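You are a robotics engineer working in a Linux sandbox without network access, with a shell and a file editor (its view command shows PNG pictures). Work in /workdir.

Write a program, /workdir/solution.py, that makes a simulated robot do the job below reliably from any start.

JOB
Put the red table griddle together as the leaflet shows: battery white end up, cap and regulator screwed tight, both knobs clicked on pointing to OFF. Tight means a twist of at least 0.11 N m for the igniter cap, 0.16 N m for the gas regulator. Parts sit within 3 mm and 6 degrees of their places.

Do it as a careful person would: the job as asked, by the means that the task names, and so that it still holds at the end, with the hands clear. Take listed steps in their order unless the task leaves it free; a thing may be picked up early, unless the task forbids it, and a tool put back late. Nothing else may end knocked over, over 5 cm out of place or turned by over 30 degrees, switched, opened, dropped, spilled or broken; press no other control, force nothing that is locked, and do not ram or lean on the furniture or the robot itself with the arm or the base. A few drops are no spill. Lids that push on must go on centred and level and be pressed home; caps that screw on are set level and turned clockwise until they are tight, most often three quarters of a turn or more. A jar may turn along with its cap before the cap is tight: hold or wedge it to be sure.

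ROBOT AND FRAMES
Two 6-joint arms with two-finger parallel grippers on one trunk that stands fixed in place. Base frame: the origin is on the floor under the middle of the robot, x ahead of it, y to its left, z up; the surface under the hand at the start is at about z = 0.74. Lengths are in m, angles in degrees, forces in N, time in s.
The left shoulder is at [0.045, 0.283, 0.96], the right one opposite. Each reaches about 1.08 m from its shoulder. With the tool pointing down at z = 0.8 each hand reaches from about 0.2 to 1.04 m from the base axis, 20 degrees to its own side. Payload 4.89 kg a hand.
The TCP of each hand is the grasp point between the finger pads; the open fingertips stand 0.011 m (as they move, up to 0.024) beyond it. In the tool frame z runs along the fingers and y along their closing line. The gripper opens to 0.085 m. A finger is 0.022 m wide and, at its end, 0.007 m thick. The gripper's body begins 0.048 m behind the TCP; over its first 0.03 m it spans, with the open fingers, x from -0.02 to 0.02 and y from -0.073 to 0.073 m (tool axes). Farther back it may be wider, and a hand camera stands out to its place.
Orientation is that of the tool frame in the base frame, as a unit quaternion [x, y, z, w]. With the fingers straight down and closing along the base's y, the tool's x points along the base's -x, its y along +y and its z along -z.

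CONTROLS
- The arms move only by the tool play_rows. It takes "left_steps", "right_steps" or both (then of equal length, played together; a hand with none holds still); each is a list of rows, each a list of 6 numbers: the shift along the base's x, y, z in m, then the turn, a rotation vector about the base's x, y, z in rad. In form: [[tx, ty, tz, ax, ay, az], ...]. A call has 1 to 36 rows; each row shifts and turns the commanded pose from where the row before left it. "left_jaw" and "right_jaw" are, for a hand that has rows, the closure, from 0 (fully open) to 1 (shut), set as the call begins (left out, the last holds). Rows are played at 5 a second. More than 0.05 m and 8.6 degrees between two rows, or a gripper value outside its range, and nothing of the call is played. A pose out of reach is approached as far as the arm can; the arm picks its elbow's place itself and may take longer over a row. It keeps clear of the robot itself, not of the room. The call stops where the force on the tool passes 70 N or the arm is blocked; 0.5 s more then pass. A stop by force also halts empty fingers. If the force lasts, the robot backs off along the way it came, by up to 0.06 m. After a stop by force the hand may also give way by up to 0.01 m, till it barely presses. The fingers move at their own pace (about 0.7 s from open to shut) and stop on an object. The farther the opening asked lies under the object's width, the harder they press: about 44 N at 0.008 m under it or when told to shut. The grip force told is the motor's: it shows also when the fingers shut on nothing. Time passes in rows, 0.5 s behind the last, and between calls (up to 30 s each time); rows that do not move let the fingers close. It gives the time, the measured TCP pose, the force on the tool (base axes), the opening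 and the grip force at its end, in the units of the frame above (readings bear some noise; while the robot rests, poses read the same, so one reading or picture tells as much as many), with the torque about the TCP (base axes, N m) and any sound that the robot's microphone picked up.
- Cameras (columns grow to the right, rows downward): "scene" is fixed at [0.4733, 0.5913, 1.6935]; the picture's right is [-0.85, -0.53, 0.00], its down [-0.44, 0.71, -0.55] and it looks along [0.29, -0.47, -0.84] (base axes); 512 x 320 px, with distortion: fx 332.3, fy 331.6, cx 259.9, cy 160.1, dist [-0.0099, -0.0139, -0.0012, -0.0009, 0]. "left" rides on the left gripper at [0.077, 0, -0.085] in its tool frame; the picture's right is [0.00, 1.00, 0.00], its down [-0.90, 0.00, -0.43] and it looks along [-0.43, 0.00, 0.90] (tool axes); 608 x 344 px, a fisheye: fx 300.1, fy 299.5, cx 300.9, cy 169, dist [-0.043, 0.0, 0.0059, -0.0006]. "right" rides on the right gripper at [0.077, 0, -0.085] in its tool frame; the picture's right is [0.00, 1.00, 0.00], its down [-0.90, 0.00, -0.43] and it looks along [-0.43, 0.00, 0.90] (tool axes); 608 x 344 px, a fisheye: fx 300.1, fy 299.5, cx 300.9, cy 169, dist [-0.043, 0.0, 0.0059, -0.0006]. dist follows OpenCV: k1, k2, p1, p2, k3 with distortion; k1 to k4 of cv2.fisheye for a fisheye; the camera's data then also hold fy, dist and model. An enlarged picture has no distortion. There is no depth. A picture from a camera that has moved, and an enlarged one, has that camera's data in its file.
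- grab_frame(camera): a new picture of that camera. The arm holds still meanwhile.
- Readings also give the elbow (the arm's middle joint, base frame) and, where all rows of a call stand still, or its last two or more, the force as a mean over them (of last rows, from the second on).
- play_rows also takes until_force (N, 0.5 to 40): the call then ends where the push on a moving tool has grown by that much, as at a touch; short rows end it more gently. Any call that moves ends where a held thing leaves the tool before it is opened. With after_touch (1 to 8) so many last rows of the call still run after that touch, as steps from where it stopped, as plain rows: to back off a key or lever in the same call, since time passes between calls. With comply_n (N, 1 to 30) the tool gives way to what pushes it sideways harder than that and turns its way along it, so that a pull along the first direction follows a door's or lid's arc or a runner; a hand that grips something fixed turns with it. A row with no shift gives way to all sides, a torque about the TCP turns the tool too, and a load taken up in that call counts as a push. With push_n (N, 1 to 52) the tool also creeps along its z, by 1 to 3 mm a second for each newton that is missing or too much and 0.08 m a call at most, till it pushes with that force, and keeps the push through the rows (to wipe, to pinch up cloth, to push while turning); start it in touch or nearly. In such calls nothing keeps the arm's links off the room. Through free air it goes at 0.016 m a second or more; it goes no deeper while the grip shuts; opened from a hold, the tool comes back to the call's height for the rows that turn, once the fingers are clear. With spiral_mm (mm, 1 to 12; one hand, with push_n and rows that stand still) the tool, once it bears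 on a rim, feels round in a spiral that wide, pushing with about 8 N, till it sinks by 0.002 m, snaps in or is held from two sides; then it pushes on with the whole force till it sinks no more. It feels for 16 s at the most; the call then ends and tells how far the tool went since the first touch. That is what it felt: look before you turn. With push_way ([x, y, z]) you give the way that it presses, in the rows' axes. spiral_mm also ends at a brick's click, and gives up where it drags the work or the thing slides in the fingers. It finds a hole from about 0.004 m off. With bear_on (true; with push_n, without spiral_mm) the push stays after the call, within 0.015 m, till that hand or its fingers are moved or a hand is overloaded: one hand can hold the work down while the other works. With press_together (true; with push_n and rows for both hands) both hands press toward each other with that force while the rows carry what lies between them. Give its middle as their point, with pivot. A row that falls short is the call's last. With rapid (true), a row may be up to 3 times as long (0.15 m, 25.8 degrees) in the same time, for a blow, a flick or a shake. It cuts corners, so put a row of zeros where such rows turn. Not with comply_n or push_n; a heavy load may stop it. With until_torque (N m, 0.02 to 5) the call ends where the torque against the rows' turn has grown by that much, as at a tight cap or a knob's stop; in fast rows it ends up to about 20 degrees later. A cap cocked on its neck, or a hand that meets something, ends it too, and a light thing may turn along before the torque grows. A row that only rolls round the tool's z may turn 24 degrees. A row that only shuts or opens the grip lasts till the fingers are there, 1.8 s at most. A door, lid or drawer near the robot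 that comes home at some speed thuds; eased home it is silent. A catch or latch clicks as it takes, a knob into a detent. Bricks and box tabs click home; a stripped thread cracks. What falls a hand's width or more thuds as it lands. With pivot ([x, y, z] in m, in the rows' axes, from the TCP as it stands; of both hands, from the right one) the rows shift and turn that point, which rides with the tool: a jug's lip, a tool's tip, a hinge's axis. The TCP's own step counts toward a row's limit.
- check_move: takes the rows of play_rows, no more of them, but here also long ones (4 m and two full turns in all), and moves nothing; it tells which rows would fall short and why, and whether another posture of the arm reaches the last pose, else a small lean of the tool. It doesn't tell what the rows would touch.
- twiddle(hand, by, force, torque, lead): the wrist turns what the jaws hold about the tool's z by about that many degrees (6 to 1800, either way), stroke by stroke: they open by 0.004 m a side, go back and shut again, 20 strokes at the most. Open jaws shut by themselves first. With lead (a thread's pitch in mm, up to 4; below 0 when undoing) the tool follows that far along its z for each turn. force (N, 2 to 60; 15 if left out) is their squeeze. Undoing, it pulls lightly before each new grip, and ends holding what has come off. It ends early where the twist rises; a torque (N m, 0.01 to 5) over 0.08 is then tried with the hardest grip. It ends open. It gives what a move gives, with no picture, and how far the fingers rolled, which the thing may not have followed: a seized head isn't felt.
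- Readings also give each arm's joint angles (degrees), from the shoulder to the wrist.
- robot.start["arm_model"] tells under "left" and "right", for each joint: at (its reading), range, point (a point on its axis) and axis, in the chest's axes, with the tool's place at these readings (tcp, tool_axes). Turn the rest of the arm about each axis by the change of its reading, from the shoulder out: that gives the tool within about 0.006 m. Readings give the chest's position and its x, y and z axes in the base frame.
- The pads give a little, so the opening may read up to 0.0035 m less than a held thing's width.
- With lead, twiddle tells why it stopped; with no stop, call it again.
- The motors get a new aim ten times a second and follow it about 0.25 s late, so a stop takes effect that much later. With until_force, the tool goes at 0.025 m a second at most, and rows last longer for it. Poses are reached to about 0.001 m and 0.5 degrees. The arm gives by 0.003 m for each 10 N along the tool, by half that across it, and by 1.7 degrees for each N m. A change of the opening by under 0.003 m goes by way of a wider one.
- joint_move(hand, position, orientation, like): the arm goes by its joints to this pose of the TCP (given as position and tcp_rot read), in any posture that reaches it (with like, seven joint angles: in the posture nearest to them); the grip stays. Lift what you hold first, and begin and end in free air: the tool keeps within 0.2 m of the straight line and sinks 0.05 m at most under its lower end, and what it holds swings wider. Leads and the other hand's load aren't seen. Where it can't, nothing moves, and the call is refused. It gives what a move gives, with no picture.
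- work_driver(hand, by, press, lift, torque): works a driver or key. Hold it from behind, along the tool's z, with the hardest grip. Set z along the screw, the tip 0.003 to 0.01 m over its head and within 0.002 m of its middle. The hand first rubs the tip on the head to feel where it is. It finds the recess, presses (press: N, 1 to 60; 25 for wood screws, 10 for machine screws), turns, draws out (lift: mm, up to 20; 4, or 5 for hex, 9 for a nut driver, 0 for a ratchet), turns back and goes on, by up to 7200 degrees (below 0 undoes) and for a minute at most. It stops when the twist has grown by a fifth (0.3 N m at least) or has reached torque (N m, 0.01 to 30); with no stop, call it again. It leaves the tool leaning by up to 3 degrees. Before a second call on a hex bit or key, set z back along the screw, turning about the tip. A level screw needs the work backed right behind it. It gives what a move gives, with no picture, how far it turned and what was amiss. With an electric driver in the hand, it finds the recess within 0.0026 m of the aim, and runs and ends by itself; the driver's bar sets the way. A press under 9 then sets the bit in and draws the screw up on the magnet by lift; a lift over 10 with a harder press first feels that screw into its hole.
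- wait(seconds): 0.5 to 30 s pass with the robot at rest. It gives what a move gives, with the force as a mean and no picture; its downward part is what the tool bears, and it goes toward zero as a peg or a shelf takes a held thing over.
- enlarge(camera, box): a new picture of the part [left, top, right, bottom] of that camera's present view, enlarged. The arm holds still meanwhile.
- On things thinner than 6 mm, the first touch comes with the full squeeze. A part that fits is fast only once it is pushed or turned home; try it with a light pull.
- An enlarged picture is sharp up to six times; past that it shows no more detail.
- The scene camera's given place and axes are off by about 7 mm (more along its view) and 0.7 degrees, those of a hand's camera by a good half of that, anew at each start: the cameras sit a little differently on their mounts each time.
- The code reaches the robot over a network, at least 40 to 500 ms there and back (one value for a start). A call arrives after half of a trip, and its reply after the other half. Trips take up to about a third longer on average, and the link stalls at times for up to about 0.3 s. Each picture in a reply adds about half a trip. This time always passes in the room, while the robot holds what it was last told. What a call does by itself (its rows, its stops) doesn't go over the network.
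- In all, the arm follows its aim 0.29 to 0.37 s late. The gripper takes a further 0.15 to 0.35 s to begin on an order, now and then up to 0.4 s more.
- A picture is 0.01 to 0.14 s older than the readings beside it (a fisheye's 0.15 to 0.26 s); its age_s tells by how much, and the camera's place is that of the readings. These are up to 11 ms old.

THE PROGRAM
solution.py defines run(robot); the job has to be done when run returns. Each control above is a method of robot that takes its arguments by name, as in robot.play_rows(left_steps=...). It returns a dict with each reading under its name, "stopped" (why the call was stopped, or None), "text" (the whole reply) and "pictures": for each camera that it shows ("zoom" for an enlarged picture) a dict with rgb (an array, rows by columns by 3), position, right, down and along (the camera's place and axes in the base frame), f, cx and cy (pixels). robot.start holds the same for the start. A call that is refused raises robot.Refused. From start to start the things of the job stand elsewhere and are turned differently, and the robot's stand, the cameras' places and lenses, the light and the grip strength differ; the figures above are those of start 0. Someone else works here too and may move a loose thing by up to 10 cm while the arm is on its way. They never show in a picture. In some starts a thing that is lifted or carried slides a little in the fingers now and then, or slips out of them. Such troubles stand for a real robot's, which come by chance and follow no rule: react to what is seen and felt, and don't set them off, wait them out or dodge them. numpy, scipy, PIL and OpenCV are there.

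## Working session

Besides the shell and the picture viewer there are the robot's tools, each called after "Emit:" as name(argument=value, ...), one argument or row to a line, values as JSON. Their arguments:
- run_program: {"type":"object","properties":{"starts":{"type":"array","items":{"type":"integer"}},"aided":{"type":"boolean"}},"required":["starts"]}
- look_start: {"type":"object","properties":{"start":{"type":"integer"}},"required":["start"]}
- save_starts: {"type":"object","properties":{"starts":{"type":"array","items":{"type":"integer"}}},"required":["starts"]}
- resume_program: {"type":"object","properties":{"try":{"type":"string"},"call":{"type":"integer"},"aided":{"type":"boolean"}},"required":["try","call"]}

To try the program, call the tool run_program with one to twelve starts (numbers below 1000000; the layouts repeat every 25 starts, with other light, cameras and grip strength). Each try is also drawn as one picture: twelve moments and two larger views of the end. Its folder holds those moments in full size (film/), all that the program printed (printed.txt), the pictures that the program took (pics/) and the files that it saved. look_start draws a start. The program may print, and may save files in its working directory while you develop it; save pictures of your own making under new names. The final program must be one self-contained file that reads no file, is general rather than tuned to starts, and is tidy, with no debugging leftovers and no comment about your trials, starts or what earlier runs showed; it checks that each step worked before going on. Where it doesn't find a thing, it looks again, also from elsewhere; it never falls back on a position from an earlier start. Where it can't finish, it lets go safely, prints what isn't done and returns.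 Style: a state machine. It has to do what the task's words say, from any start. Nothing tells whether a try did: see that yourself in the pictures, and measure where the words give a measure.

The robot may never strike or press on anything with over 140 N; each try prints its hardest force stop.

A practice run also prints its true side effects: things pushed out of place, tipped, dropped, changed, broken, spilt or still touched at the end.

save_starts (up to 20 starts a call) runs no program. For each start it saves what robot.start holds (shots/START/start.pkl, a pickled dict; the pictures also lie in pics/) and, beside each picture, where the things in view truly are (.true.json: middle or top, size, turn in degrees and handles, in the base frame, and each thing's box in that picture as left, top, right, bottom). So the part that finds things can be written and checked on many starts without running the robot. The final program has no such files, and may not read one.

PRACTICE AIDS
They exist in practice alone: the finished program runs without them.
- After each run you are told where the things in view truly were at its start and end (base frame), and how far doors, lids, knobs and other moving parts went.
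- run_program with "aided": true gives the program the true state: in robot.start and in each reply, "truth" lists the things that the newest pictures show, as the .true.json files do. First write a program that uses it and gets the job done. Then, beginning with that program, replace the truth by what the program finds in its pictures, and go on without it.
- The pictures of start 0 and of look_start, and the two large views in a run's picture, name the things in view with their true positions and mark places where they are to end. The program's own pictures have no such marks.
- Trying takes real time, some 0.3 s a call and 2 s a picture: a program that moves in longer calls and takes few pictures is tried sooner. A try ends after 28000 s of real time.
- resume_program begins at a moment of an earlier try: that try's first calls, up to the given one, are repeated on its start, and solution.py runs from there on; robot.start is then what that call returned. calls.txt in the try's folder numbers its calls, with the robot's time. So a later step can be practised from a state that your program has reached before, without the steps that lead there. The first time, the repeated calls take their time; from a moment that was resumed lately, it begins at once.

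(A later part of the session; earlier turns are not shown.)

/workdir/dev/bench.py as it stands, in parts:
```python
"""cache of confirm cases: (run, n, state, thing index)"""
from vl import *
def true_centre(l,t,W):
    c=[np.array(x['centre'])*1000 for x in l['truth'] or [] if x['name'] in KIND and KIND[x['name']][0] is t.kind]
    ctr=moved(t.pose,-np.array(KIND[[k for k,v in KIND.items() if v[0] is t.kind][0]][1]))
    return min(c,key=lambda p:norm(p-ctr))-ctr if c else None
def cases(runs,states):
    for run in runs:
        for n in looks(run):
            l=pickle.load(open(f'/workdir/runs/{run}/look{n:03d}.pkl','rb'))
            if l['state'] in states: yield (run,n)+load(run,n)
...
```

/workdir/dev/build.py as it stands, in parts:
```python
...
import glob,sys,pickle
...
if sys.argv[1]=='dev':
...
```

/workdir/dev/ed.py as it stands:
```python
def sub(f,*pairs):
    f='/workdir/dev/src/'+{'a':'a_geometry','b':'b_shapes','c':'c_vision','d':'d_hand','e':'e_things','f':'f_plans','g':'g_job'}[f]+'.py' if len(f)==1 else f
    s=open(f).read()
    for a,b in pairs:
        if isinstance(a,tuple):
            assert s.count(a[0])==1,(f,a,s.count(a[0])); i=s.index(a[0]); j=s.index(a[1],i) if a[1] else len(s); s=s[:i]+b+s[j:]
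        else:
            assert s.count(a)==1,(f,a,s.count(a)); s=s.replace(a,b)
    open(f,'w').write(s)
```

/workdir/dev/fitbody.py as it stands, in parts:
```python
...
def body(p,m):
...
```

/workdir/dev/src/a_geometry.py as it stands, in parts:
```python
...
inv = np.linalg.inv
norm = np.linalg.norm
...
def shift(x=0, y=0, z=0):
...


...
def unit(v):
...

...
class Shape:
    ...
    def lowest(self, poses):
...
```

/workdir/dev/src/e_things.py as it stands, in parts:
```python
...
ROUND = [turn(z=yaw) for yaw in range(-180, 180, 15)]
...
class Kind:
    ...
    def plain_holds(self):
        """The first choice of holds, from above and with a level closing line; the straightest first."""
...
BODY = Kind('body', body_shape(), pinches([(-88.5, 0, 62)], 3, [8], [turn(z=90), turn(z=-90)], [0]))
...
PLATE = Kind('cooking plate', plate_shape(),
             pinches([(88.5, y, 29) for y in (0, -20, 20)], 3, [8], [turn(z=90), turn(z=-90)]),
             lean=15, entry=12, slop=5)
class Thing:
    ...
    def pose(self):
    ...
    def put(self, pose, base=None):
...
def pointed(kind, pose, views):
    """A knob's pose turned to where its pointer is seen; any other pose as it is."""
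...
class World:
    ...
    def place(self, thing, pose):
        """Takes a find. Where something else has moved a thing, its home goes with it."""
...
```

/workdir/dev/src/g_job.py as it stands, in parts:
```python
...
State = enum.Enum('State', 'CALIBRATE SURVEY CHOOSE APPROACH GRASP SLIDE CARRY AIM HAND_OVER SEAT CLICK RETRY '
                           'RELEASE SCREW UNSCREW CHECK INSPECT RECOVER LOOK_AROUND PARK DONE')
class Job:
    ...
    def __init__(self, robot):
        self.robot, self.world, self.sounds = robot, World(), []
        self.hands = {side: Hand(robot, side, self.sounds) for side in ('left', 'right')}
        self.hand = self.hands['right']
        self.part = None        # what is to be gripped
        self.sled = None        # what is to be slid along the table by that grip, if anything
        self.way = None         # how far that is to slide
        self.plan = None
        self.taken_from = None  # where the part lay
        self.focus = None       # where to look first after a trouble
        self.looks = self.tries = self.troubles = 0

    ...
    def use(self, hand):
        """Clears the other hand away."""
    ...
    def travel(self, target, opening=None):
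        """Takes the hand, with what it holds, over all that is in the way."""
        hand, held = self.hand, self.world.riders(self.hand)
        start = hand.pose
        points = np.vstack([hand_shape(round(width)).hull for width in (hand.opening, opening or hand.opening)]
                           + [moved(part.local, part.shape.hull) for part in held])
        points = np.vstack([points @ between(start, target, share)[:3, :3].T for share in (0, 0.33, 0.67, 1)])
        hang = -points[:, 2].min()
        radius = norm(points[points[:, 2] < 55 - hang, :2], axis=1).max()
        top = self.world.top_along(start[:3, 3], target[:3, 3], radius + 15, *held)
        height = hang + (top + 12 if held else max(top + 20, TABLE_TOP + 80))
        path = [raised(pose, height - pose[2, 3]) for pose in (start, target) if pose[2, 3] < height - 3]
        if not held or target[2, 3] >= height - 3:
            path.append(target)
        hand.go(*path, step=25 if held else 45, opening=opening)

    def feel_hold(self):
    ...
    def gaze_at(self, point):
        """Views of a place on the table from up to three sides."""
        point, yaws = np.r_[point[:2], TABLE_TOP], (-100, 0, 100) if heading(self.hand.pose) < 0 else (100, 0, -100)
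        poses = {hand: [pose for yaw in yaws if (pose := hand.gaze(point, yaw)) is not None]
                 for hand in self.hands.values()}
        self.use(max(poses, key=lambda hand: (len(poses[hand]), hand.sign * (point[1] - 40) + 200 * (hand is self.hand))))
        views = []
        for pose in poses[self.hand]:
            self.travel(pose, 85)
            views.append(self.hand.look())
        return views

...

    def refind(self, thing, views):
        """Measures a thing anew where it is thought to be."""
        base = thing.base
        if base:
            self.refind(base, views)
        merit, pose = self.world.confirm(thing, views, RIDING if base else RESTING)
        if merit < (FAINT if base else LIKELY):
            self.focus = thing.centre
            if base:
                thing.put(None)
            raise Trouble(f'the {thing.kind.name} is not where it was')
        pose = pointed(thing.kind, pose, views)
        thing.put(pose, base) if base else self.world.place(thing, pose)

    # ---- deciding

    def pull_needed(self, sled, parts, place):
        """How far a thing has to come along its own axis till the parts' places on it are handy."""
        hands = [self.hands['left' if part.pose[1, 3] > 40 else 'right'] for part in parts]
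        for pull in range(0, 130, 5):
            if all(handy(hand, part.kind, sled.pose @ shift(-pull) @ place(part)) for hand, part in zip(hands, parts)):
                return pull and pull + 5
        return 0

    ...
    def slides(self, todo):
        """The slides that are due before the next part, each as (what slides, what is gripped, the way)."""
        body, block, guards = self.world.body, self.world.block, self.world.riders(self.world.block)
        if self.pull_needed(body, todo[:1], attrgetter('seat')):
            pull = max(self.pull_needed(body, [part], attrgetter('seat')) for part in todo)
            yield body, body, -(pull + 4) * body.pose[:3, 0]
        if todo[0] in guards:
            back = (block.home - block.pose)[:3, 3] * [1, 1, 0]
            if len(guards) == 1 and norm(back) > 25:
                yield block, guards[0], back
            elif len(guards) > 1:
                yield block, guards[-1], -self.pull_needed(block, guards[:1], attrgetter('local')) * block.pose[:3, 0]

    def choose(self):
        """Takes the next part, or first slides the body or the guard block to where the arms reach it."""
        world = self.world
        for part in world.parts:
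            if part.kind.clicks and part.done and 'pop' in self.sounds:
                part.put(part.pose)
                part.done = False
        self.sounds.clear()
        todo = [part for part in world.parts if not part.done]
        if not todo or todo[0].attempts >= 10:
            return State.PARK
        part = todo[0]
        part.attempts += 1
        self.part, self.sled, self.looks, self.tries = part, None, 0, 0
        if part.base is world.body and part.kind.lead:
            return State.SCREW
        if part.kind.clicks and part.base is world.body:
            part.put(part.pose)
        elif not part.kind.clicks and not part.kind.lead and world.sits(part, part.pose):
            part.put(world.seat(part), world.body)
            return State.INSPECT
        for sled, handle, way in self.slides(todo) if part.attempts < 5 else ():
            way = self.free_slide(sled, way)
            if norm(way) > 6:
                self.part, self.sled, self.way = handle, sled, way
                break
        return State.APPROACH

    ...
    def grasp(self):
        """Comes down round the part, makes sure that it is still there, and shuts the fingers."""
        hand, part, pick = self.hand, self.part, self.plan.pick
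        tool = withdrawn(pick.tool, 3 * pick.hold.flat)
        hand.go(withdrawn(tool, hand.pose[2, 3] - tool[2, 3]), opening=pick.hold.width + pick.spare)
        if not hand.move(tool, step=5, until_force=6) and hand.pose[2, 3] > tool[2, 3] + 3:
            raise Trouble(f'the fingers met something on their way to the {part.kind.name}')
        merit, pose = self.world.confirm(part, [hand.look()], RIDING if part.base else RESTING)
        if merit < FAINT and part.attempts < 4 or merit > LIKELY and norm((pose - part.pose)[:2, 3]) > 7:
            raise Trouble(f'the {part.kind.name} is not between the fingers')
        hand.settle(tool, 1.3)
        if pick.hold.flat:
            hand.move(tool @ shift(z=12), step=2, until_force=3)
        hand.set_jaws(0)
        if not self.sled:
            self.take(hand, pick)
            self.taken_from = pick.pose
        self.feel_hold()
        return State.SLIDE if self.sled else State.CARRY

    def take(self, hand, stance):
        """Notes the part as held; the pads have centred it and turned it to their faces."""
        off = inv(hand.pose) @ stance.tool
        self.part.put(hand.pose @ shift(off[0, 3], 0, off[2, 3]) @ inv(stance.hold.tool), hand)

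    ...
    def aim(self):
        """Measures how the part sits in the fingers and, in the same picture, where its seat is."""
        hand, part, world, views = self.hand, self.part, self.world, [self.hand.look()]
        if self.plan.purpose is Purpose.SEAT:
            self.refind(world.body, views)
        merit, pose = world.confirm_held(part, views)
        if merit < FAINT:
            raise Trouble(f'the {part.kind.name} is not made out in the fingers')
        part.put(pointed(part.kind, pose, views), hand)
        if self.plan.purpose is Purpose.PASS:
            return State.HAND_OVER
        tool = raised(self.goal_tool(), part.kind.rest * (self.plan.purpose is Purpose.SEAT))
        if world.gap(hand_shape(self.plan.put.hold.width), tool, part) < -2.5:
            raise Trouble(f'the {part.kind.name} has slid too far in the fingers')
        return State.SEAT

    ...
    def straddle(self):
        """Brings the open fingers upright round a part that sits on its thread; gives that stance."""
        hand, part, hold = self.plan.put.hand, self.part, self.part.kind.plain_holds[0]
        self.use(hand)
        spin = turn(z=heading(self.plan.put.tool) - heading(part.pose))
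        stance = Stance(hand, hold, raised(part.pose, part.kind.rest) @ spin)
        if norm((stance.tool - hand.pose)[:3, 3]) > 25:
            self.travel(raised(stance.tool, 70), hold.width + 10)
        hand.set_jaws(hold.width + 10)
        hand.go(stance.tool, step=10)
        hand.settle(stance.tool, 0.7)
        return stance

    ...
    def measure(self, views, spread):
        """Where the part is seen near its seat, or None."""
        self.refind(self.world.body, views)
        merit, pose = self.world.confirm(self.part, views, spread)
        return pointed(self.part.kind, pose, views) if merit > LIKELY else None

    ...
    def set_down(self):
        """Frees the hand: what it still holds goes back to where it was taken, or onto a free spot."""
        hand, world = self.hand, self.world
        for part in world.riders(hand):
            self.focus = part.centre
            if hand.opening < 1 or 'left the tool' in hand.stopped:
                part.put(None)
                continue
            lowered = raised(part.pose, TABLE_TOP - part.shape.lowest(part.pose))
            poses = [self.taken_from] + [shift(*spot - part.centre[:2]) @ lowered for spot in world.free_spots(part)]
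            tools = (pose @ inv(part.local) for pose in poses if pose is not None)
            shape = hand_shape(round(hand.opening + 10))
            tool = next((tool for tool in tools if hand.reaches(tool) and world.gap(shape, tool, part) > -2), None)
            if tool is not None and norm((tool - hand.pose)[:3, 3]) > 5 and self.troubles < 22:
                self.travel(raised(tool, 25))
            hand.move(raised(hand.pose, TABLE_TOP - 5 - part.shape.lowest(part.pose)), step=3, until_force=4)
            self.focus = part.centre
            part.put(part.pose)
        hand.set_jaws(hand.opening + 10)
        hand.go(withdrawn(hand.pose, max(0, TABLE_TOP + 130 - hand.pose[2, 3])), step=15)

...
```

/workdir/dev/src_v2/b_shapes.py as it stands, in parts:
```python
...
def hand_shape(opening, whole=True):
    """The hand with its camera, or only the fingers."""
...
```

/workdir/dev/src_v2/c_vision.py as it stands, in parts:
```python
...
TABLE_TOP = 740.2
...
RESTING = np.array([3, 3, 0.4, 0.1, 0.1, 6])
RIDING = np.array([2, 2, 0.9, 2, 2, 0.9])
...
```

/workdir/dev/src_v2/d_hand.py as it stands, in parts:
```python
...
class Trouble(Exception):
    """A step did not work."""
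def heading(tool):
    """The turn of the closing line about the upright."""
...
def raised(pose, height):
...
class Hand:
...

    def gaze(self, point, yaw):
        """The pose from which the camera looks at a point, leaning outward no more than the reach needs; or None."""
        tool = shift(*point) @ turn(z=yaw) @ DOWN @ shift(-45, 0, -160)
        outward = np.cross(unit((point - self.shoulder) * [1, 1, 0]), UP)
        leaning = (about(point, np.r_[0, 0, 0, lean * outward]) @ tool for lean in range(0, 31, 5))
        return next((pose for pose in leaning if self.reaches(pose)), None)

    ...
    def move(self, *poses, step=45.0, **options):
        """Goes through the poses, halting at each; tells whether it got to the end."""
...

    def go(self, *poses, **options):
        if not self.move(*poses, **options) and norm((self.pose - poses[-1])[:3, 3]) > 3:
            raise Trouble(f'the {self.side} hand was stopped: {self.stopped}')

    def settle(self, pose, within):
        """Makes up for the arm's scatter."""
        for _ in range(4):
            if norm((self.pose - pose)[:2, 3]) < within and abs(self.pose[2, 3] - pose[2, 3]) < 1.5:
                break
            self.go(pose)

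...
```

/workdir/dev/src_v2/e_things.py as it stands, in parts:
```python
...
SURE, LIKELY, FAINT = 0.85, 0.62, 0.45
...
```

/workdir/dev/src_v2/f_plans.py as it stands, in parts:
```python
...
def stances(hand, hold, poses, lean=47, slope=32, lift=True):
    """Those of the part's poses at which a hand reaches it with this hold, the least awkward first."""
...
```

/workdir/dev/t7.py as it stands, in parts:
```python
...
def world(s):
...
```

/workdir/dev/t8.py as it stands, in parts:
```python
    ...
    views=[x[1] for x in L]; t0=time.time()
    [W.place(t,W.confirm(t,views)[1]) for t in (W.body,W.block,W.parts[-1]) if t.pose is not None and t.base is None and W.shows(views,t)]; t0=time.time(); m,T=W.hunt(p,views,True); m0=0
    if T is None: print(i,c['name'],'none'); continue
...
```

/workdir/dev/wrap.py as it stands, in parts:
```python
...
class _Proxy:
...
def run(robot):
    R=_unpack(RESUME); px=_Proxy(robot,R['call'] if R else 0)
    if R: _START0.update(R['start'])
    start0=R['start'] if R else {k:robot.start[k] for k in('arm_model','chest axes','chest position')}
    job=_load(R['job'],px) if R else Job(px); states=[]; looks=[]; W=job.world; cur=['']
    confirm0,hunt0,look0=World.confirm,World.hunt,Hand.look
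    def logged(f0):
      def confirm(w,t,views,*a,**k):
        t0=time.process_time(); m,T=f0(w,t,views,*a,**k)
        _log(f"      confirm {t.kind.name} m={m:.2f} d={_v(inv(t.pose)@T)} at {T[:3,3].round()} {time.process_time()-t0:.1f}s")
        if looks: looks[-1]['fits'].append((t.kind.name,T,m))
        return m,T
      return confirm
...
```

```bash
cd /workdir/dev; cat > /tmp/e4.py <<'EOF'
import sys; sys.path.insert(0,'/workdir/dev')
from ed import sub
sub('d',(('    def go(self, *poses','    def settle('),'''    def go(self, *poses, **options):
        allowed = 8 if self.move(*poses, **options) else 3
        if norm((self.pose - poses[-1])[:3, 3]) > allowed:
            raise Trouble(f'the {self.side} hand fell short: {self.stopped or "out of reach"}')

'''),
('    def gaze(self, point','''    def drawn_in(self, tool):
        """The pose, moved toward the shoulder as far as the reach needs."""
        inward = unit((self.shoulder - tool[:3, 3]) * [1, 1, 0])
        return next(filter(self.reaches, (shift(*way * inward) @ tool for way in range(0, 60, 3))), tool)

    def gaze(self, point'''))
sub('g',
("path = [raised(pose, height - pose[2, 3]) for pose in (start, target) if pose[2, 3] < height - 3]",
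 "path = [hand.drawn_in(raised(pose, height - pose[2, 3])) for pose in (start, target) if pose[2, 3] < height - 3]"),
("""        self.looks = self.tries""","""        self.gazed = None       # the place that was looked at closely since anything was last moved
        self.looks = self.tries"""),
(("        point, yaws = np.r_[point[:2]","        poses = {hand"),'''        self.gazed = point = np.r_[point[:2], TABLE_TOP]
        yaws = np.array([100, 0, -100]) * (1 if heading(self.hand.pose) > 0 else -1) + (0, 25, -25)[self.troubles % 3]
'''),
("def refind(self, thing, views):","def refind(self, thing, views, least=LIKELY):"),
("            self.refind(base, views)\n","            self.refind(base, views, 0.55)\n"),
("if merit < (FAINT if base else LIKELY):","if merit < (FAINT if base else least):"),
("    # ---- deciding\n",'''    def refind_body(self, views):
        """Measures the body anew, of which the plate leaves little to be seen."""
        self.refind(self.world.body, views, 0.15 if self.part.kind is PLATE else FAINT)

    # ---- deciding
'''),
("            self.refind(world.body, views)\n","            self.refind_body(views)\n"),
("        self.refind(self.world.body, views)\n        merit, pose = self.world.confirm(self.part","        self.refind_body(views)\n        merit, pose = self.world.confirm(self.part"),
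("""        if self.pull_needed(body, todo[:1], attrgetter('seat')):
            pull = max(self.pull_needed(body, [part], attrgetter('seat')) for part in todo)
            yield body, body, -(pull + 4) * body.pose[:3, 0]
""","""        pulls = [self.pull_needed(body, [part], lambda part: shift(10) @ part.seat) for part in todo]
        if pulls[0]:
            yield body, body, -(max(pulls) + 4) * body.pose[:3, 0]
"""),
("todo[0].attempts >= 10","todo[0].attempts >= 14"),
("""        for sled, handle, way in self.slides(todo)""","""        if part.base is None and part.fallen and (self.gazed is None or norm((part.centre - self.gazed)[:2]) > 50):
            self.focus = part.centre
            return State.LOOK_AROUND
        for sled, handle, way in self.slides(todo)"""),
("""        if not self.sled:
            self.take(hand, pick)
            self.taken_from = pick.pose
        self.feel_hold()
        return State.SLIDE if self.sled else State.CARRY
""","""        self.feel_hold()
        if self.sled:
            return State.SLIDE
        self.take(hand, pick)
        self.taken_from, self.gazed = pick.pose if part.shape.lowest(pick.pose) < TABLE_TOP + 10 else None, None
        return State.CARRY
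"""),
(("        hand, part, hold = self.plan.put.hand","        if norm((stance.tool - hand.pose)"),'''        part, hold = self.part, self.part.kind.plain_holds[0]
        poses = raised(part.pose, part.kind.rest) @ np.array(ROUND)
        options = [stance for hand in self.hands.values() for stance in stances(hand, hold, poses, lift=False)]
        if not options:
            raise Trouble(f'no hand reaches the {part.kind.name} from above')
        stance = min(options, key=lambda stance: (stance.hand is not self.hand,
                                                  abs(heading(stance.tool) - heading(self.plan.put.tool))))
        hand = stance.hand
        self.use(hand)
'''),
("""            lowered = raised(part.pose, TABLE_TOP - part.shape.lowest(part.pose))
""","""            shape = hand_shape(round(hand.opening + 10))
            lowered = raised(part.pose, TABLE_TOP - min(part.shape.lowest(part.pose), shape.lowest(hand.pose)))
"""),
("""            shape = hand_shape(round(hand.opening + 10))
            tool = next(""","""            tool = next("""),
)
EOF
python /tmp/e4.py; export OMP_NUM_THREADS=1; sed -i "s/    job=_load(R\['job'\],px)/    job=_load(R['job'],px)/" wrap.py
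cat > /tmp/t17.py <<'EOF'
import sys; sys.path.insert(0,'/workdir/dev')
from bench import *
out=[]
for run,n,l,v,W,h,p in list(cases(sys.argv[1:],['AIM']))[::2]:
    h.bias=v.tool@inv(h.reading); T0=W.body.pose
    for d in ((40,0),(0,60),(-60,-50)):
        W.body.put(shift(*d)@T0); m,T=W.confirm(W.body,[v]); out.append((round(float(m),2),int(norm((T-T0)[:3,3]))))
print(sorted(out,reverse=True))
EOF
(python /tmp/t17.py 016_start1 016_start2 &) ; timeout 500 python t12.py 0 1 2 3 4 5 6 7 8 9 10 11 2>&1 | grep -E '==|slide|none|STAGE|PASS|Error|Trace' | cut -c1-110
```

```text
[(0.89, 2), (0.89, 2), (0.89, 2), (0.89, 1), (0.89, 1), (0.88, 0), (0.88, 0), (0.86, 2), (0.85, 0), (0.84, 0), (0.83, 2), (0.83, 2), (0.82, 2), (0.81, 0), (0.81, 0), (0.78, 0), (0.77, 0), (0.74, 0), (0.72, 0), (0.7, 0), (0.69, 0), (0.6, 1), (0.59, 10), (0.59, 5), (0.58, 12), (0.57, 12), (0.57, 2), (0.56, 10), (0.56, 7), (0.56, 3), (0.54, 84), (0.5, 74), (0.5, 18), (0.49, 19), (0.49, 4), (0.44, 58), (0.43, 61), (0.39, 6), (0.33, 23)]
== start 0 [851.97  76.1  740.4    0.     0.01   3.12]
 slide body [-49.  -3.   0.] SLIDE [l w3+20 c1.2 lean0 hd-87] -> [l w3+9 c1.2 lean0 hd-87] 0.1s
 slide guard block [-20.   1.   0.] SLIDE [l w3+20 c1.3 lean0 hd-94] -> [l w3+9 c1.3 lean0 hd-94] 0.1s
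== start 1 [866.71  88.7  739.86  -0.     0.04  -1.79]
 slide body [-69.   2.   0.] SLIDE [l w3+20 c1.3 lean0 hd-92] -> [l w3+9 c1.3 lean0 hd-92] 0.0s
  burner tube none 2.8s
 slide guard block [-44.  -7.   0.] SLIDE [l w3+20 c1.1 lean0 hd-81] -> [l w3+9 c1.1 lean0 hd-81] 0.1s
 slide guard block [44.  7. -0.] SLIDE [l w3+20 c1.1 lean0 hd-81] -> [l w3+9 c1.1 lean0 hd-81] 0.1s
== start 2 [887.74  82.76 740.08  -0.03   0.01   1.52]
 slide body [-89.  -2.   0.] SLIDE [l w3+20 c1.2 lean0 hd-88] -> [l w3+9 c1.2 lean0 hd-88] 0.0s
 slide guard block [-49.  -9.   0.] SLIDE [l w3+20 c1.1 lean0 hd-79] -> [l w3+9 c1.1 lean0 hd-79] 0.1s
 slide guard block [49.  9. -0.] SLIDE [l w3+20 c1.1 lean0 hd-79] -> [l w3+9 c1.1 lean0 hd-79] 0.1s
== start 3 [870.36 102.27 740.32  -0.01  -0.01   2.8 ]
 slide body [-79.  -4.  -0.] SLIDE [l w3+20 c1.2 lean0 hd-87] -> [l w3+9 c1.2 lean0 hd-87] 0.0s
 slide guard block [-65.   6.   0.] SLIDE [l w3+20 c1.3 lean0 hd-95] -> [l w3+9 c1.3 lean0 hd-95] 0.1s
 slide guard block [65. -6. -0.] SLIDE [l w3+20 c1.3 lean0 hd-95] -> [l w3+9 c1.3 lean0 hd-95] 0.1s
== start 4 [789.96  78.49 740.06  -0.01   0.03   3.05]
 slide guard block [-34.  10.   0.] SLIDE [l w3+20 c1.5 lean0 hd74] -> [l w3+9 c1.5 lean0 hd74] 0.1s
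 slide guard block [ 34. -10.  -0.] SLIDE [l w3+20 c1.5 lean0 hd74] -> [l w3+9 c1.5 lean0 hd74] 0.1s
== start 5 [811.56  90.28 740.21  -0.02   0.02  -0.83]
 slide guard block [-44.  11.  -0.] SLIDE [l w3+20 c1.5 lean0 hd-104] -> [l w3+9 c1.5 lean0 hd-104] 0.1s
 slide guard block [ 44. -11.   0.] SLIDE [l w3+20 c1.5 lean0 hd-104] -> [l w3+9 c1.5 lean0 hd-104] 0.1s
== start 6 [893.89  76.38 740.03  -0.02   0.03   0.83]
 slide body [-94.  -1.   0.] SLIDE [l w3+20 c1.2 lean0 hd-89] -> [l w3+9 c1.2 lean0 hd-89] 0.0s
 slide guard block [-75.  -5.   0.] SLIDE [l w3+20 c1.2 lean0 hd-86] -> [l w3+9 c1.2 lean0 hd-86] 0.1s
 slide guard block [75.  5. -0.] SLIDE [l w3+20 c1.2 lean0 hd-86] -> [l w3+9 c1.2 lean0 hd-86] 0.1s
== start 7 [823.45  91.04 739.81  -0.01   0.03  -0.82]
 slide body [-24.   0.   0.] SLIDE [l w3+20 c1.3 lean0 hd-91] -> [l w3+9 c1.3 lean0 hd-91] 0.0s
 slide guard block [-25.  -2.  -0.] SLIDE [l w3+20 c1.2 lean0 hd-85] -> [l w3+9 c1.2 lean0 hd-85] 0.1s
== start 8 [802.4   77.45 740.04  -0.03   0.03  -6.35]
 slide body [-14.   2.   0.] SLIDE [l w3+20 c1.4 lean0 hd-96] -> [l w3+9 c1.4 lean0 hd-96] 0.0s
 slide guard block [-50.  -7.   0.] SLIDE [l w3+20 c1.1 lean0 hd-82] -> [l w3+9 c1.1 lean0 hd-82] 0.1s
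 slide guard block [50.  7. -0.] SLIDE [l w3+20 c1.1 lean0 hd-82] -> [l w3+9 c1.1 lean0 hd-82] 0.1s
== start 9 [810.72 101.52 739.57  -0.     0.03  -1.99]
 slide body [-14.   0.   0.] SLIDE [l w3+20 c1.3 lean0 hd-92] -> [l w3+9 c1.3 lean0 hd-92] 0.0s
== start 10 [880.38  80.14 739.78  -0.01   0.    -7.42]
 slide body [-93.  12.   0.] SLIDE [l w3+20 c1.4 lean0 hd-97] -> [l w3+9 c1.4 lean0 hd-97] 0.0s
== start 11 [823.71  80.69 740.01  -0.02   0.    -0.96]
 slide body [-24.   0.   0.] SLIDE [l w3+20 c1.3 lean0 hd-91] -> [l w3+9 c1.3 lean0 hd-91] 0.0s
 slide guard block [-55.   5.  -0.] SLIDE [l w3+20 c1.3 lean0 hd-95] -> [l w3+9 c1.3 lean0 hd-95] 0.1s
 slide guard block [55. -5.  0.] SLIDE [l w3+20 c1.3 lean0 hd-95] -> [l w3+9 c1.3 lean0 hd-95] 0.1s
```

```bash
cd /workdir/dev; cat top.py; cat > /tmp/e5.py <<'EOF'
import sys; sys.path.insert(0,'/workdir/dev')
from ed import sub
sub('g',(("    def refind(self, thing, views, least","    # ---- deciding"),'''    def refind(self, thing, views):
        """Measures a thing anew. A poor match counts only right where it was; the plate hides most of the body."""
        base = thing.base
        if base:
            self.refind(base, views)
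        merit, pose = self.world.confirm(thing, views, RIDING if base else RESTING)
        least = 0.15 if thing.kind is BODY and self.part.kind is PLATE else FAINT
        if merit < (least if norm((pose - thing.pose)[:3, 3]) < 3 else LIKELY):
            self.focus = thing.centre
            if base:
                thing.put(None)
            raise Trouble(f'the {thing.kind.name} is not where it was')
        pose = pointed(thing.kind, pose, views)
        thing.put(pose, base) if base else self.world.place(thing, pose)

'''),
("            self.refind_body(views)\n","            self.refind(world.body, views)\n"),
("        self.refind_body(views)\n","        self.refind(self.world.body, views)\n"))
sub('c',("0.85, 0.62, 0.45 ","0.85, 0.62, 0.5  "))
EOF
python /tmp/e5.py; python top.py 0 1 2 3 4 5 6 7 8 9 10 11
```

```text
from t12 import *
def top(W,extra=(),S=1.0,box=(560,1080,-430,620)):
    x0,x1,y0,y1=box; im=np.full((int((x1-x0)*S),int((y1-y0)*S),3),235,np.uint8)
    uv=lambda P: np.int32(np.c_[(y1-P[:,1])*S,(x1-P[:,0])*S])
    cv2.polylines(im,[uv(W.table)],True,(0,150,0))
    for sh,T,c in [(t.shape,t.pose,(60,60,60)) for t in W.known()]+[(a,b,(0,0,255)) for a,b in extra]:
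        for s in sh.solids: cv2.polylines(im,[cv2.convexHull(uv(moved(T,np.vstack([s.low,s.high]))))],True,c,1,cv2.LINE_AA)
    return im
if __name__=='__main__':
    tile([top(job_for(s).world,S=.48) for s in range(12)],3,'/workdir/pics/v.png')
```

View /workdir/pics/v.png

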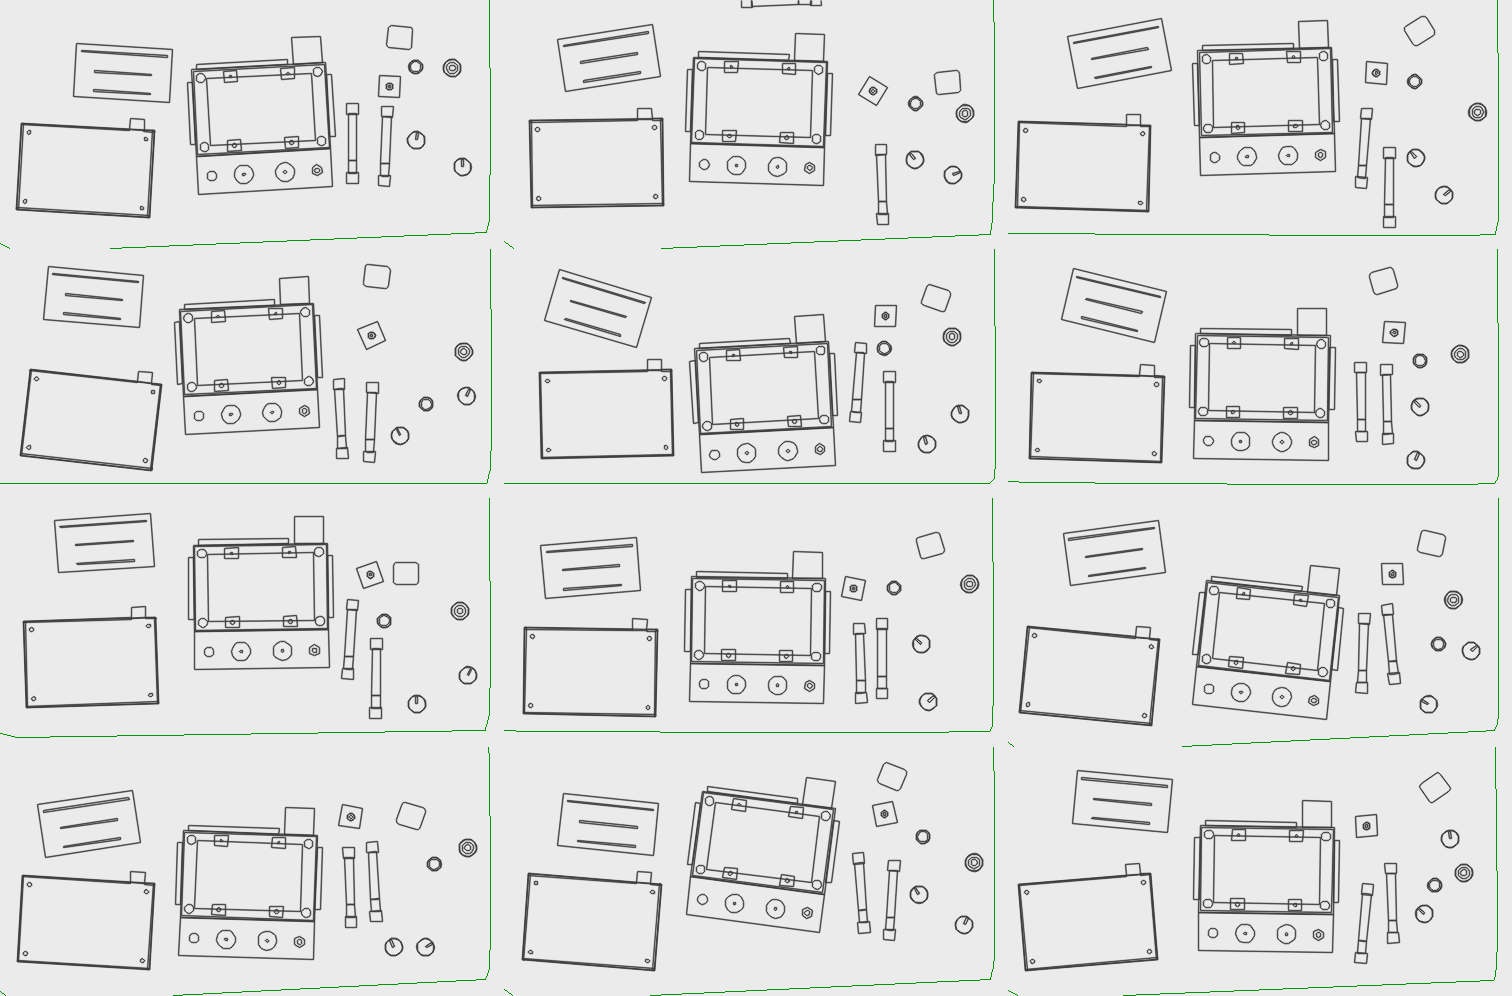

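```bash
cd /workdir/dev; python build.py dev; export OMP_NUM_THREADS=1; rm -f /tmp/good*.pkl /tmp/found*.pkl; sed -i 's/t0=time.time(); m,T=W.hunt(p,views,True); m0=0/t0=time.time(); p.put(None); W.surveyed=True; m,T=W.seek(p,[views]); m0=0/' t8.py; nohup python t8.py da $(seq 0 31) > /tmp/t8a.txt 2>&1 & 
cd /workdir/dev; OMP_NUM_THREADS=1 nohup python t8.py db $(seq 32 66) > /tmp/t8b.txt 2>&1 &
```

```text
1979 lines
```

Emit:
run_program(
  starts=[4,5,6,7],
  aided=true,
)

```text
start 4: the program ran to its end; ended at 1135 s after 350 calls; force stops 0; side effects: none; picture: runs/023_start4/film.png
truly, at the start (base frame, m): table griddle body middle [0.779, 0.079, 0.781], turned -87.0 degrees; burner tube middle [0.804, -0.118, 0.749], turned -94.0 degrees; burner tube middle [0.74, -0.182, 0.749], turned -90.0 degrees; igniter battery middle [0.94, -0.173, 0.771], turned -90.0 degrees; short wind guard middle [0.92, 0.435, 0.772], turned -106.0 degrees; short wind guard middle [0.958, 0.424, 0.772], turned -106.0 degrees; long wind guard middle [0.996, 0.413, 0.772], turned -106.0 degrees; drip cup middle [0.976, -0.279, 0.76], turned -109.0 degrees; small cooking plate middle [0.748, 0.407, 0.759], turned -89.0 degrees; control knob middle [0.674, -0.261, 0.75], turned -69.0 degrees; control knob middle [0.735, -0.33, 0.75], turned -85.0 degrees; igniter cap middle [0.872, -0.171, 0.75], turned -69.0 degrees; gas regulator middle [0.897, -0.312, 0.765], turned -97.0 degrees
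truly, at the end (base frame, m): table griddle body middle [0.779, 0.078, 0.781], turned -87.0 degrees; burner tube middle [0.787, 0.139, 0.783], turned -87.0 degrees; burner tube middle [0.794, 0.019, 0.783], turned -87.0 degrees; igniter battery middle [0.652, 0.182, 0.781], turned -85.0 degrees; short wind guard middle [0.783, 0.223, 0.8], turned -177.0 degrees; short wind guard middle [0.799, -0.067, 0.8], turned -177.0 degrees; long wind guard middle [0.884, 0.12, 0.8], turned 93.0 degrees; drip cup middle [0.913, -0.017, 0.786], turned -87.0 degrees; small cooking plate middle [0.904, 0.364, 0.769], turned -106.0 degrees; control knob middle [0.655, 0.115, 0.798], turned -87.0 degrees; control knob middle [0.66, 0.029, 0.798], turned -87.0 degrees; igniter cap middle [0.652, 0.182, 0.798], turned -98.0 degrees; gas regulator middle [0.664, -0.038, 0.815], turned -92.0 degrees; orange napkin middle [0.725, -0.641, 0.746]; guard block middle [0.954, 0.424, 0.75], turned -106.0 degrees
# 252 CARRY: the left hand fell short: stopped in row 11 (left hand): the held thing left the tool; the commanded pose is now the measured one
# 267 CARRY: the left hand fell short: stopped in row 10 (left hand): the held thing left the tool; the commanded pose is now the measured one
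# 282 CARRY: the left hand fell short: stopped in row 10 (left hand): the held thing left the tool; the commanded pose is now the measured one
# 303 CARRY: the left hand fell short: stopped in row 8 (left hand): the held thing left the tool; the commanded pose is now the measured one
Not found: guard block
Not done: cooking plate
clock 1135.0 calls 350 cpu 489

start 5: the program ran to its end; ended at 1583 s after 458 calls; force stops 0; side effects: none; picture: runs/023_start5/film.png
truly, at the start (base frame, m): table griddle body middle [0.799, 0.092, 0.781], turned -91.0 degrees; burner tube middle [0.763, -0.119, 0.749], turned -89.0 degrees; burner tube middle [0.758, -0.172, 0.749], turned -89.0 degrees; igniter battery middle [0.907, -0.187, 0.771], turned -94.0 degrees; short wind guard middle [0.922, 0.411, 0.772], turned -103.0 degrees; short wind guard middle [0.961, 0.403, 0.772], turned -103.0 degrees; long wind guard middle [1.001, 0.394, 0.772], turned -103.0 degrees; drip cup middle [0.999, -0.168, 0.76], turned -73.0 degrees; small cooking plate middle [0.74, 0.437, 0.759], turned -92.0 degrees; control knob middle [0.755, -0.24, 0.75], turned -38.0 degrees; control knob middle [0.643, -0.231, 0.75], turned -110.0 degrees; igniter cap middle [0.848, -0.24, 0.75], turned -113.0 degrees; gas regulator middle [0.862, -0.324, 0.765], turned -107.0 degrees; battery holder middle [0.907, -0.187, 0.75], turned -94.0 degrees
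truly, at the end (base frame, m): table griddle body middle [0.799, 0.092, 0.781], turned -91.0 degrees; burner tube middle [0.812, 0.152, 0.783], turned -91.0 degrees; burner tube middle [0.809, 0.031, 0.783], turned -91.0 degrees; igniter battery middle [0.679, 0.204, 0.781], turned -90.0 degrees; short wind guard middle [0.814, 0.238, 0.8], turned -1.0 degrees; short wind guard middle [0.803, -0.054, 0.811], turned 0.0 degrees; long wind guard middle [0.908, 0.126, 0.8], turned -91.0 degrees; drip cup middle [0.927, -0.013, 0.786], turned -91.0 degrees; small cooking plate middle [0.849, 0.162, 0.831], turned -101.0 degrees; control knob middle [0.677, 0.051, 0.798], turned -91.0 degrees; control knob middle [0.678, 0.137, 0.798], turned -91.0 degrees; igniter cap middle [0.679, 0.204, 0.798], turned -144.0 degrees; gas regulator middle [0.676, -0.016, 0.815], turned -124.0 degrees; orange napkin middle [0.725, -0.641, 0.746]
# 147 GRASP: the knob is not between the fingers
# 315 CARRY: the cooking plate is not in the fingers as it should be
# 316 RECOVER: the left hand fell short: stopped in row 14 (left hand): the held thing left the tool; the commanded pose is now the measured one
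# 331 CARRY: the cooking plate is not in the fingers as it should be
# 348 CARRY: the left hand fell short: stopped in row 8 (left hand): the held thing left the tool; the commanded pose is now the measured one
# 363 CARRY: the cooking plate is not in the fingers as it should be
# 380 CARRY: the cooking plate is not in the fingers as it should be
# 381 RECOVER: the left hand fell short: stopped in row 16 (left hand): the held thing left the tool; the commanded pose is now the measured one
# 396 CARRY: the left hand fell short: stopped in row 10 (left hand): the held thing left the tool; the commanded pose is now the measured one
# 411 CARRY: the cooking plate is not in the fingers as it should be
Not found: body, cooking plate
Not done: cooking plate
clock 1583.3 calls 458 cpu 1757

start 6: the program ran to its end; ended at 1231 s after 398 calls; force stops 0; side effects: none; picture: runs/023_start6/film.png
truly, at the start (base frame, m): table griddle body middle [0.882, 0.077, 0.781], turned -89.0 degrees; burner tube middle [0.784, -0.111, 0.749], turned -94.0 degrees; burner tube middle [0.703, -0.165, 0.749], turned -91.0 degrees; igniter battery middle [0.919, -0.153, 0.771], turned -71.0 degrees; short wind guard middle [0.946, 0.4, 0.772], turned -86.0 degrees; short wind guard middle [0.986, 0.403, 0.772], turned -86.0 degrees; long wind guard middle [1.026, 0.406, 0.772], turned -86.0 degrees; drip cup middle [0.921, -0.227, 0.76], turned -92.0 degrees; small cooking plate middle [0.749, 0.431, 0.759], turned -88.0 degrees; control knob middle [0.65, -0.25, 0.75], turned -91.0 degrees; control knob middle [0.709, -0.356, 0.75], turned -122.0 degrees; igniter cap middle [0.823, -0.182, 0.75], turned -111.0 degrees; gas regulator middle [0.843, -0.34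, 0.765], turned -117.0 degrees; orange napkin middle [0.725, -0.641, 0.746]; battery holder middle [0.919, -0.153, 0.75], turned -71.0 degrees; blue tea towel middle [0.922, -0.641, 0.749]
truly, at the end (base frame, m): table griddle body middle [0.791, 0.076, 0.781], turned -89.0 degrees; burner tube middle [0.804, 0.017, 0.783], turned -89.0 degrees; burner tube middle [0.802, 0.136, 0.783], turned -89.0 degrees; igniter battery middle [0.668, 0.183, 0.781], turned -75.0 degrees; short wind guard middle [0.801, 0.22, 0.8], turned 1.0 degrees; short wind guard middle [0.807, -0.07, 0.8], turned 1.0 degrees; long wind guard middle [0.898, 0.112, 0.8], turned -89.0 degrees; drip cup middle [0.922, -0.024, 0.786], turned -89.0 degrees; small cooking plate middle [0.813, 0.076, 0.827], turned -89.0 degrees; control knob middle [0.669, 0.116, 0.798], turned -89.0 degrees; control knob middle [0.671, 0.03, 0.798], turned -88.0 degrees; igniter cap middle [0.668, 0.183, 0.798], turned -144.0 degrees; gas regulator middle [0.672, -0.037, 0.815], turned -118.0 degrees; orange napkin middle [0.725, -0.641, 0.746]; guard block middle [0.913, 0.398, 0.75], turned -86.0 degrees
# 153 INSPECT: the knob does not sit in its place
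# 249 APPROACH: no way to take the short guard
# 257 APPROACH: no way to take the short guard
# 265 APPROACH: no way to take the short guard
# 273 APPROACH: no way to take the short guard
# 330 AIM: the body is not where it was
# 348 AIM: the body is not where it was
# 365 CARRY: the left hand fell short: stopped in row 13 (left hand): the held thing left the tool; the commanded pose is now the measured one
The griddle is put together.
clock 1231.1 calls 398 cpu 368

start 7: the program ran to its end; ended at 979 s after 344 calls; force stops 0; side effects: none; picture: runs/023_start7/film.png
truly, at the start (base frame, m): table griddle body middle [0.81, 0.092, 0.781], turned -91.0 degrees; burner tube middle [0.738, -0.124, 0.749], turned -88.0 degrees; burner tube middle [0.747, -0.169, 0.749], turned -90.0 degrees; igniter battery middle [0.893, -0.109, 0.771], turned -101.0 degrees; short wind guard middle [0.896, 0.438, 0.772], turned -87.0 degrees; short wind guard middle [0.936, 0.44, 0.772], turned -87.0 degrees; long wind guard middle [0.976, 0.442, 0.772], turned -87.0 degrees; drip cup middle [0.983, -0.269, 0.76], turned -71.0 degrees; small cooking plate middle [0.727, 0.44, 0.759], turned -91.0 degrees; control knob middle [0.778, -0.251, 0.75], turned -43.0 degrees; control knob middle [0.657, -0.265, 0.75], turned -135.0 degrees; igniter cap middle [0.894, -0.194, 0.75], turned -109.0 degrees; gas regulator middle [0.903, -0.351, 0.765], turned -78.0 degrees
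truly, at the end (base frame, m): table griddle body middle [0.79, 0.093, 0.781], turned -91.0 degrees; burner tube middle [0.801, 0.153, 0.783], turned -91.0 degrees; burner tube middle [0.801, 0.033, 0.783], turned -90.0 degrees; igniter battery middle [0.669, 0.204, 0.781], turned -104.0 degrees; short wind guard middle [0.803, 0.238, 0.8], turned -1.0 degrees; short wind guard middle [0.8, -0.053, 0.8], turned 0.0 degrees; long wind guard middle [0.898, 0.128, 0.8], turned -91.0 degrees; drip cup middle [0.917, -0.011, 0.786], turned -90.0 degrees; small cooking plate middle [0.813, 0.093, 0.827], turned -90.0 degrees; control knob middle [0.669, 0.137, 0.798], turned -90.0 degrees; control knob middle [0.668, 0.051, 0.798], turned -91.0 degrees; igniter cap middle [0.67, 0.204, 0.798], turned -146.0 degrees; gas regulator middle [0.668, -0.016, 0.815], turned -96.0 degrees; orange napkin middle [0.725, -0.641, 0.746]; guard block middle [0.933, 0.439, 0.75], turned -87.0 degrees
# 35 CARRY: the right hand fell short: stopped in row 10 (right hand): the held thing left the tool; the commanded pose is now the measured one
# 138 CARRY: the right hand fell short: stopped in row 12 (right hand): the held thing left the tool; the commanded pose is now the measured one
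# 293 CARRY: the right hand fell short: stopped in row 9 (right hand): the held thing left the tool; the commanded pose is now the measured one
The griddle is put together.
clock 979.0 calls 344 cpu 277
```

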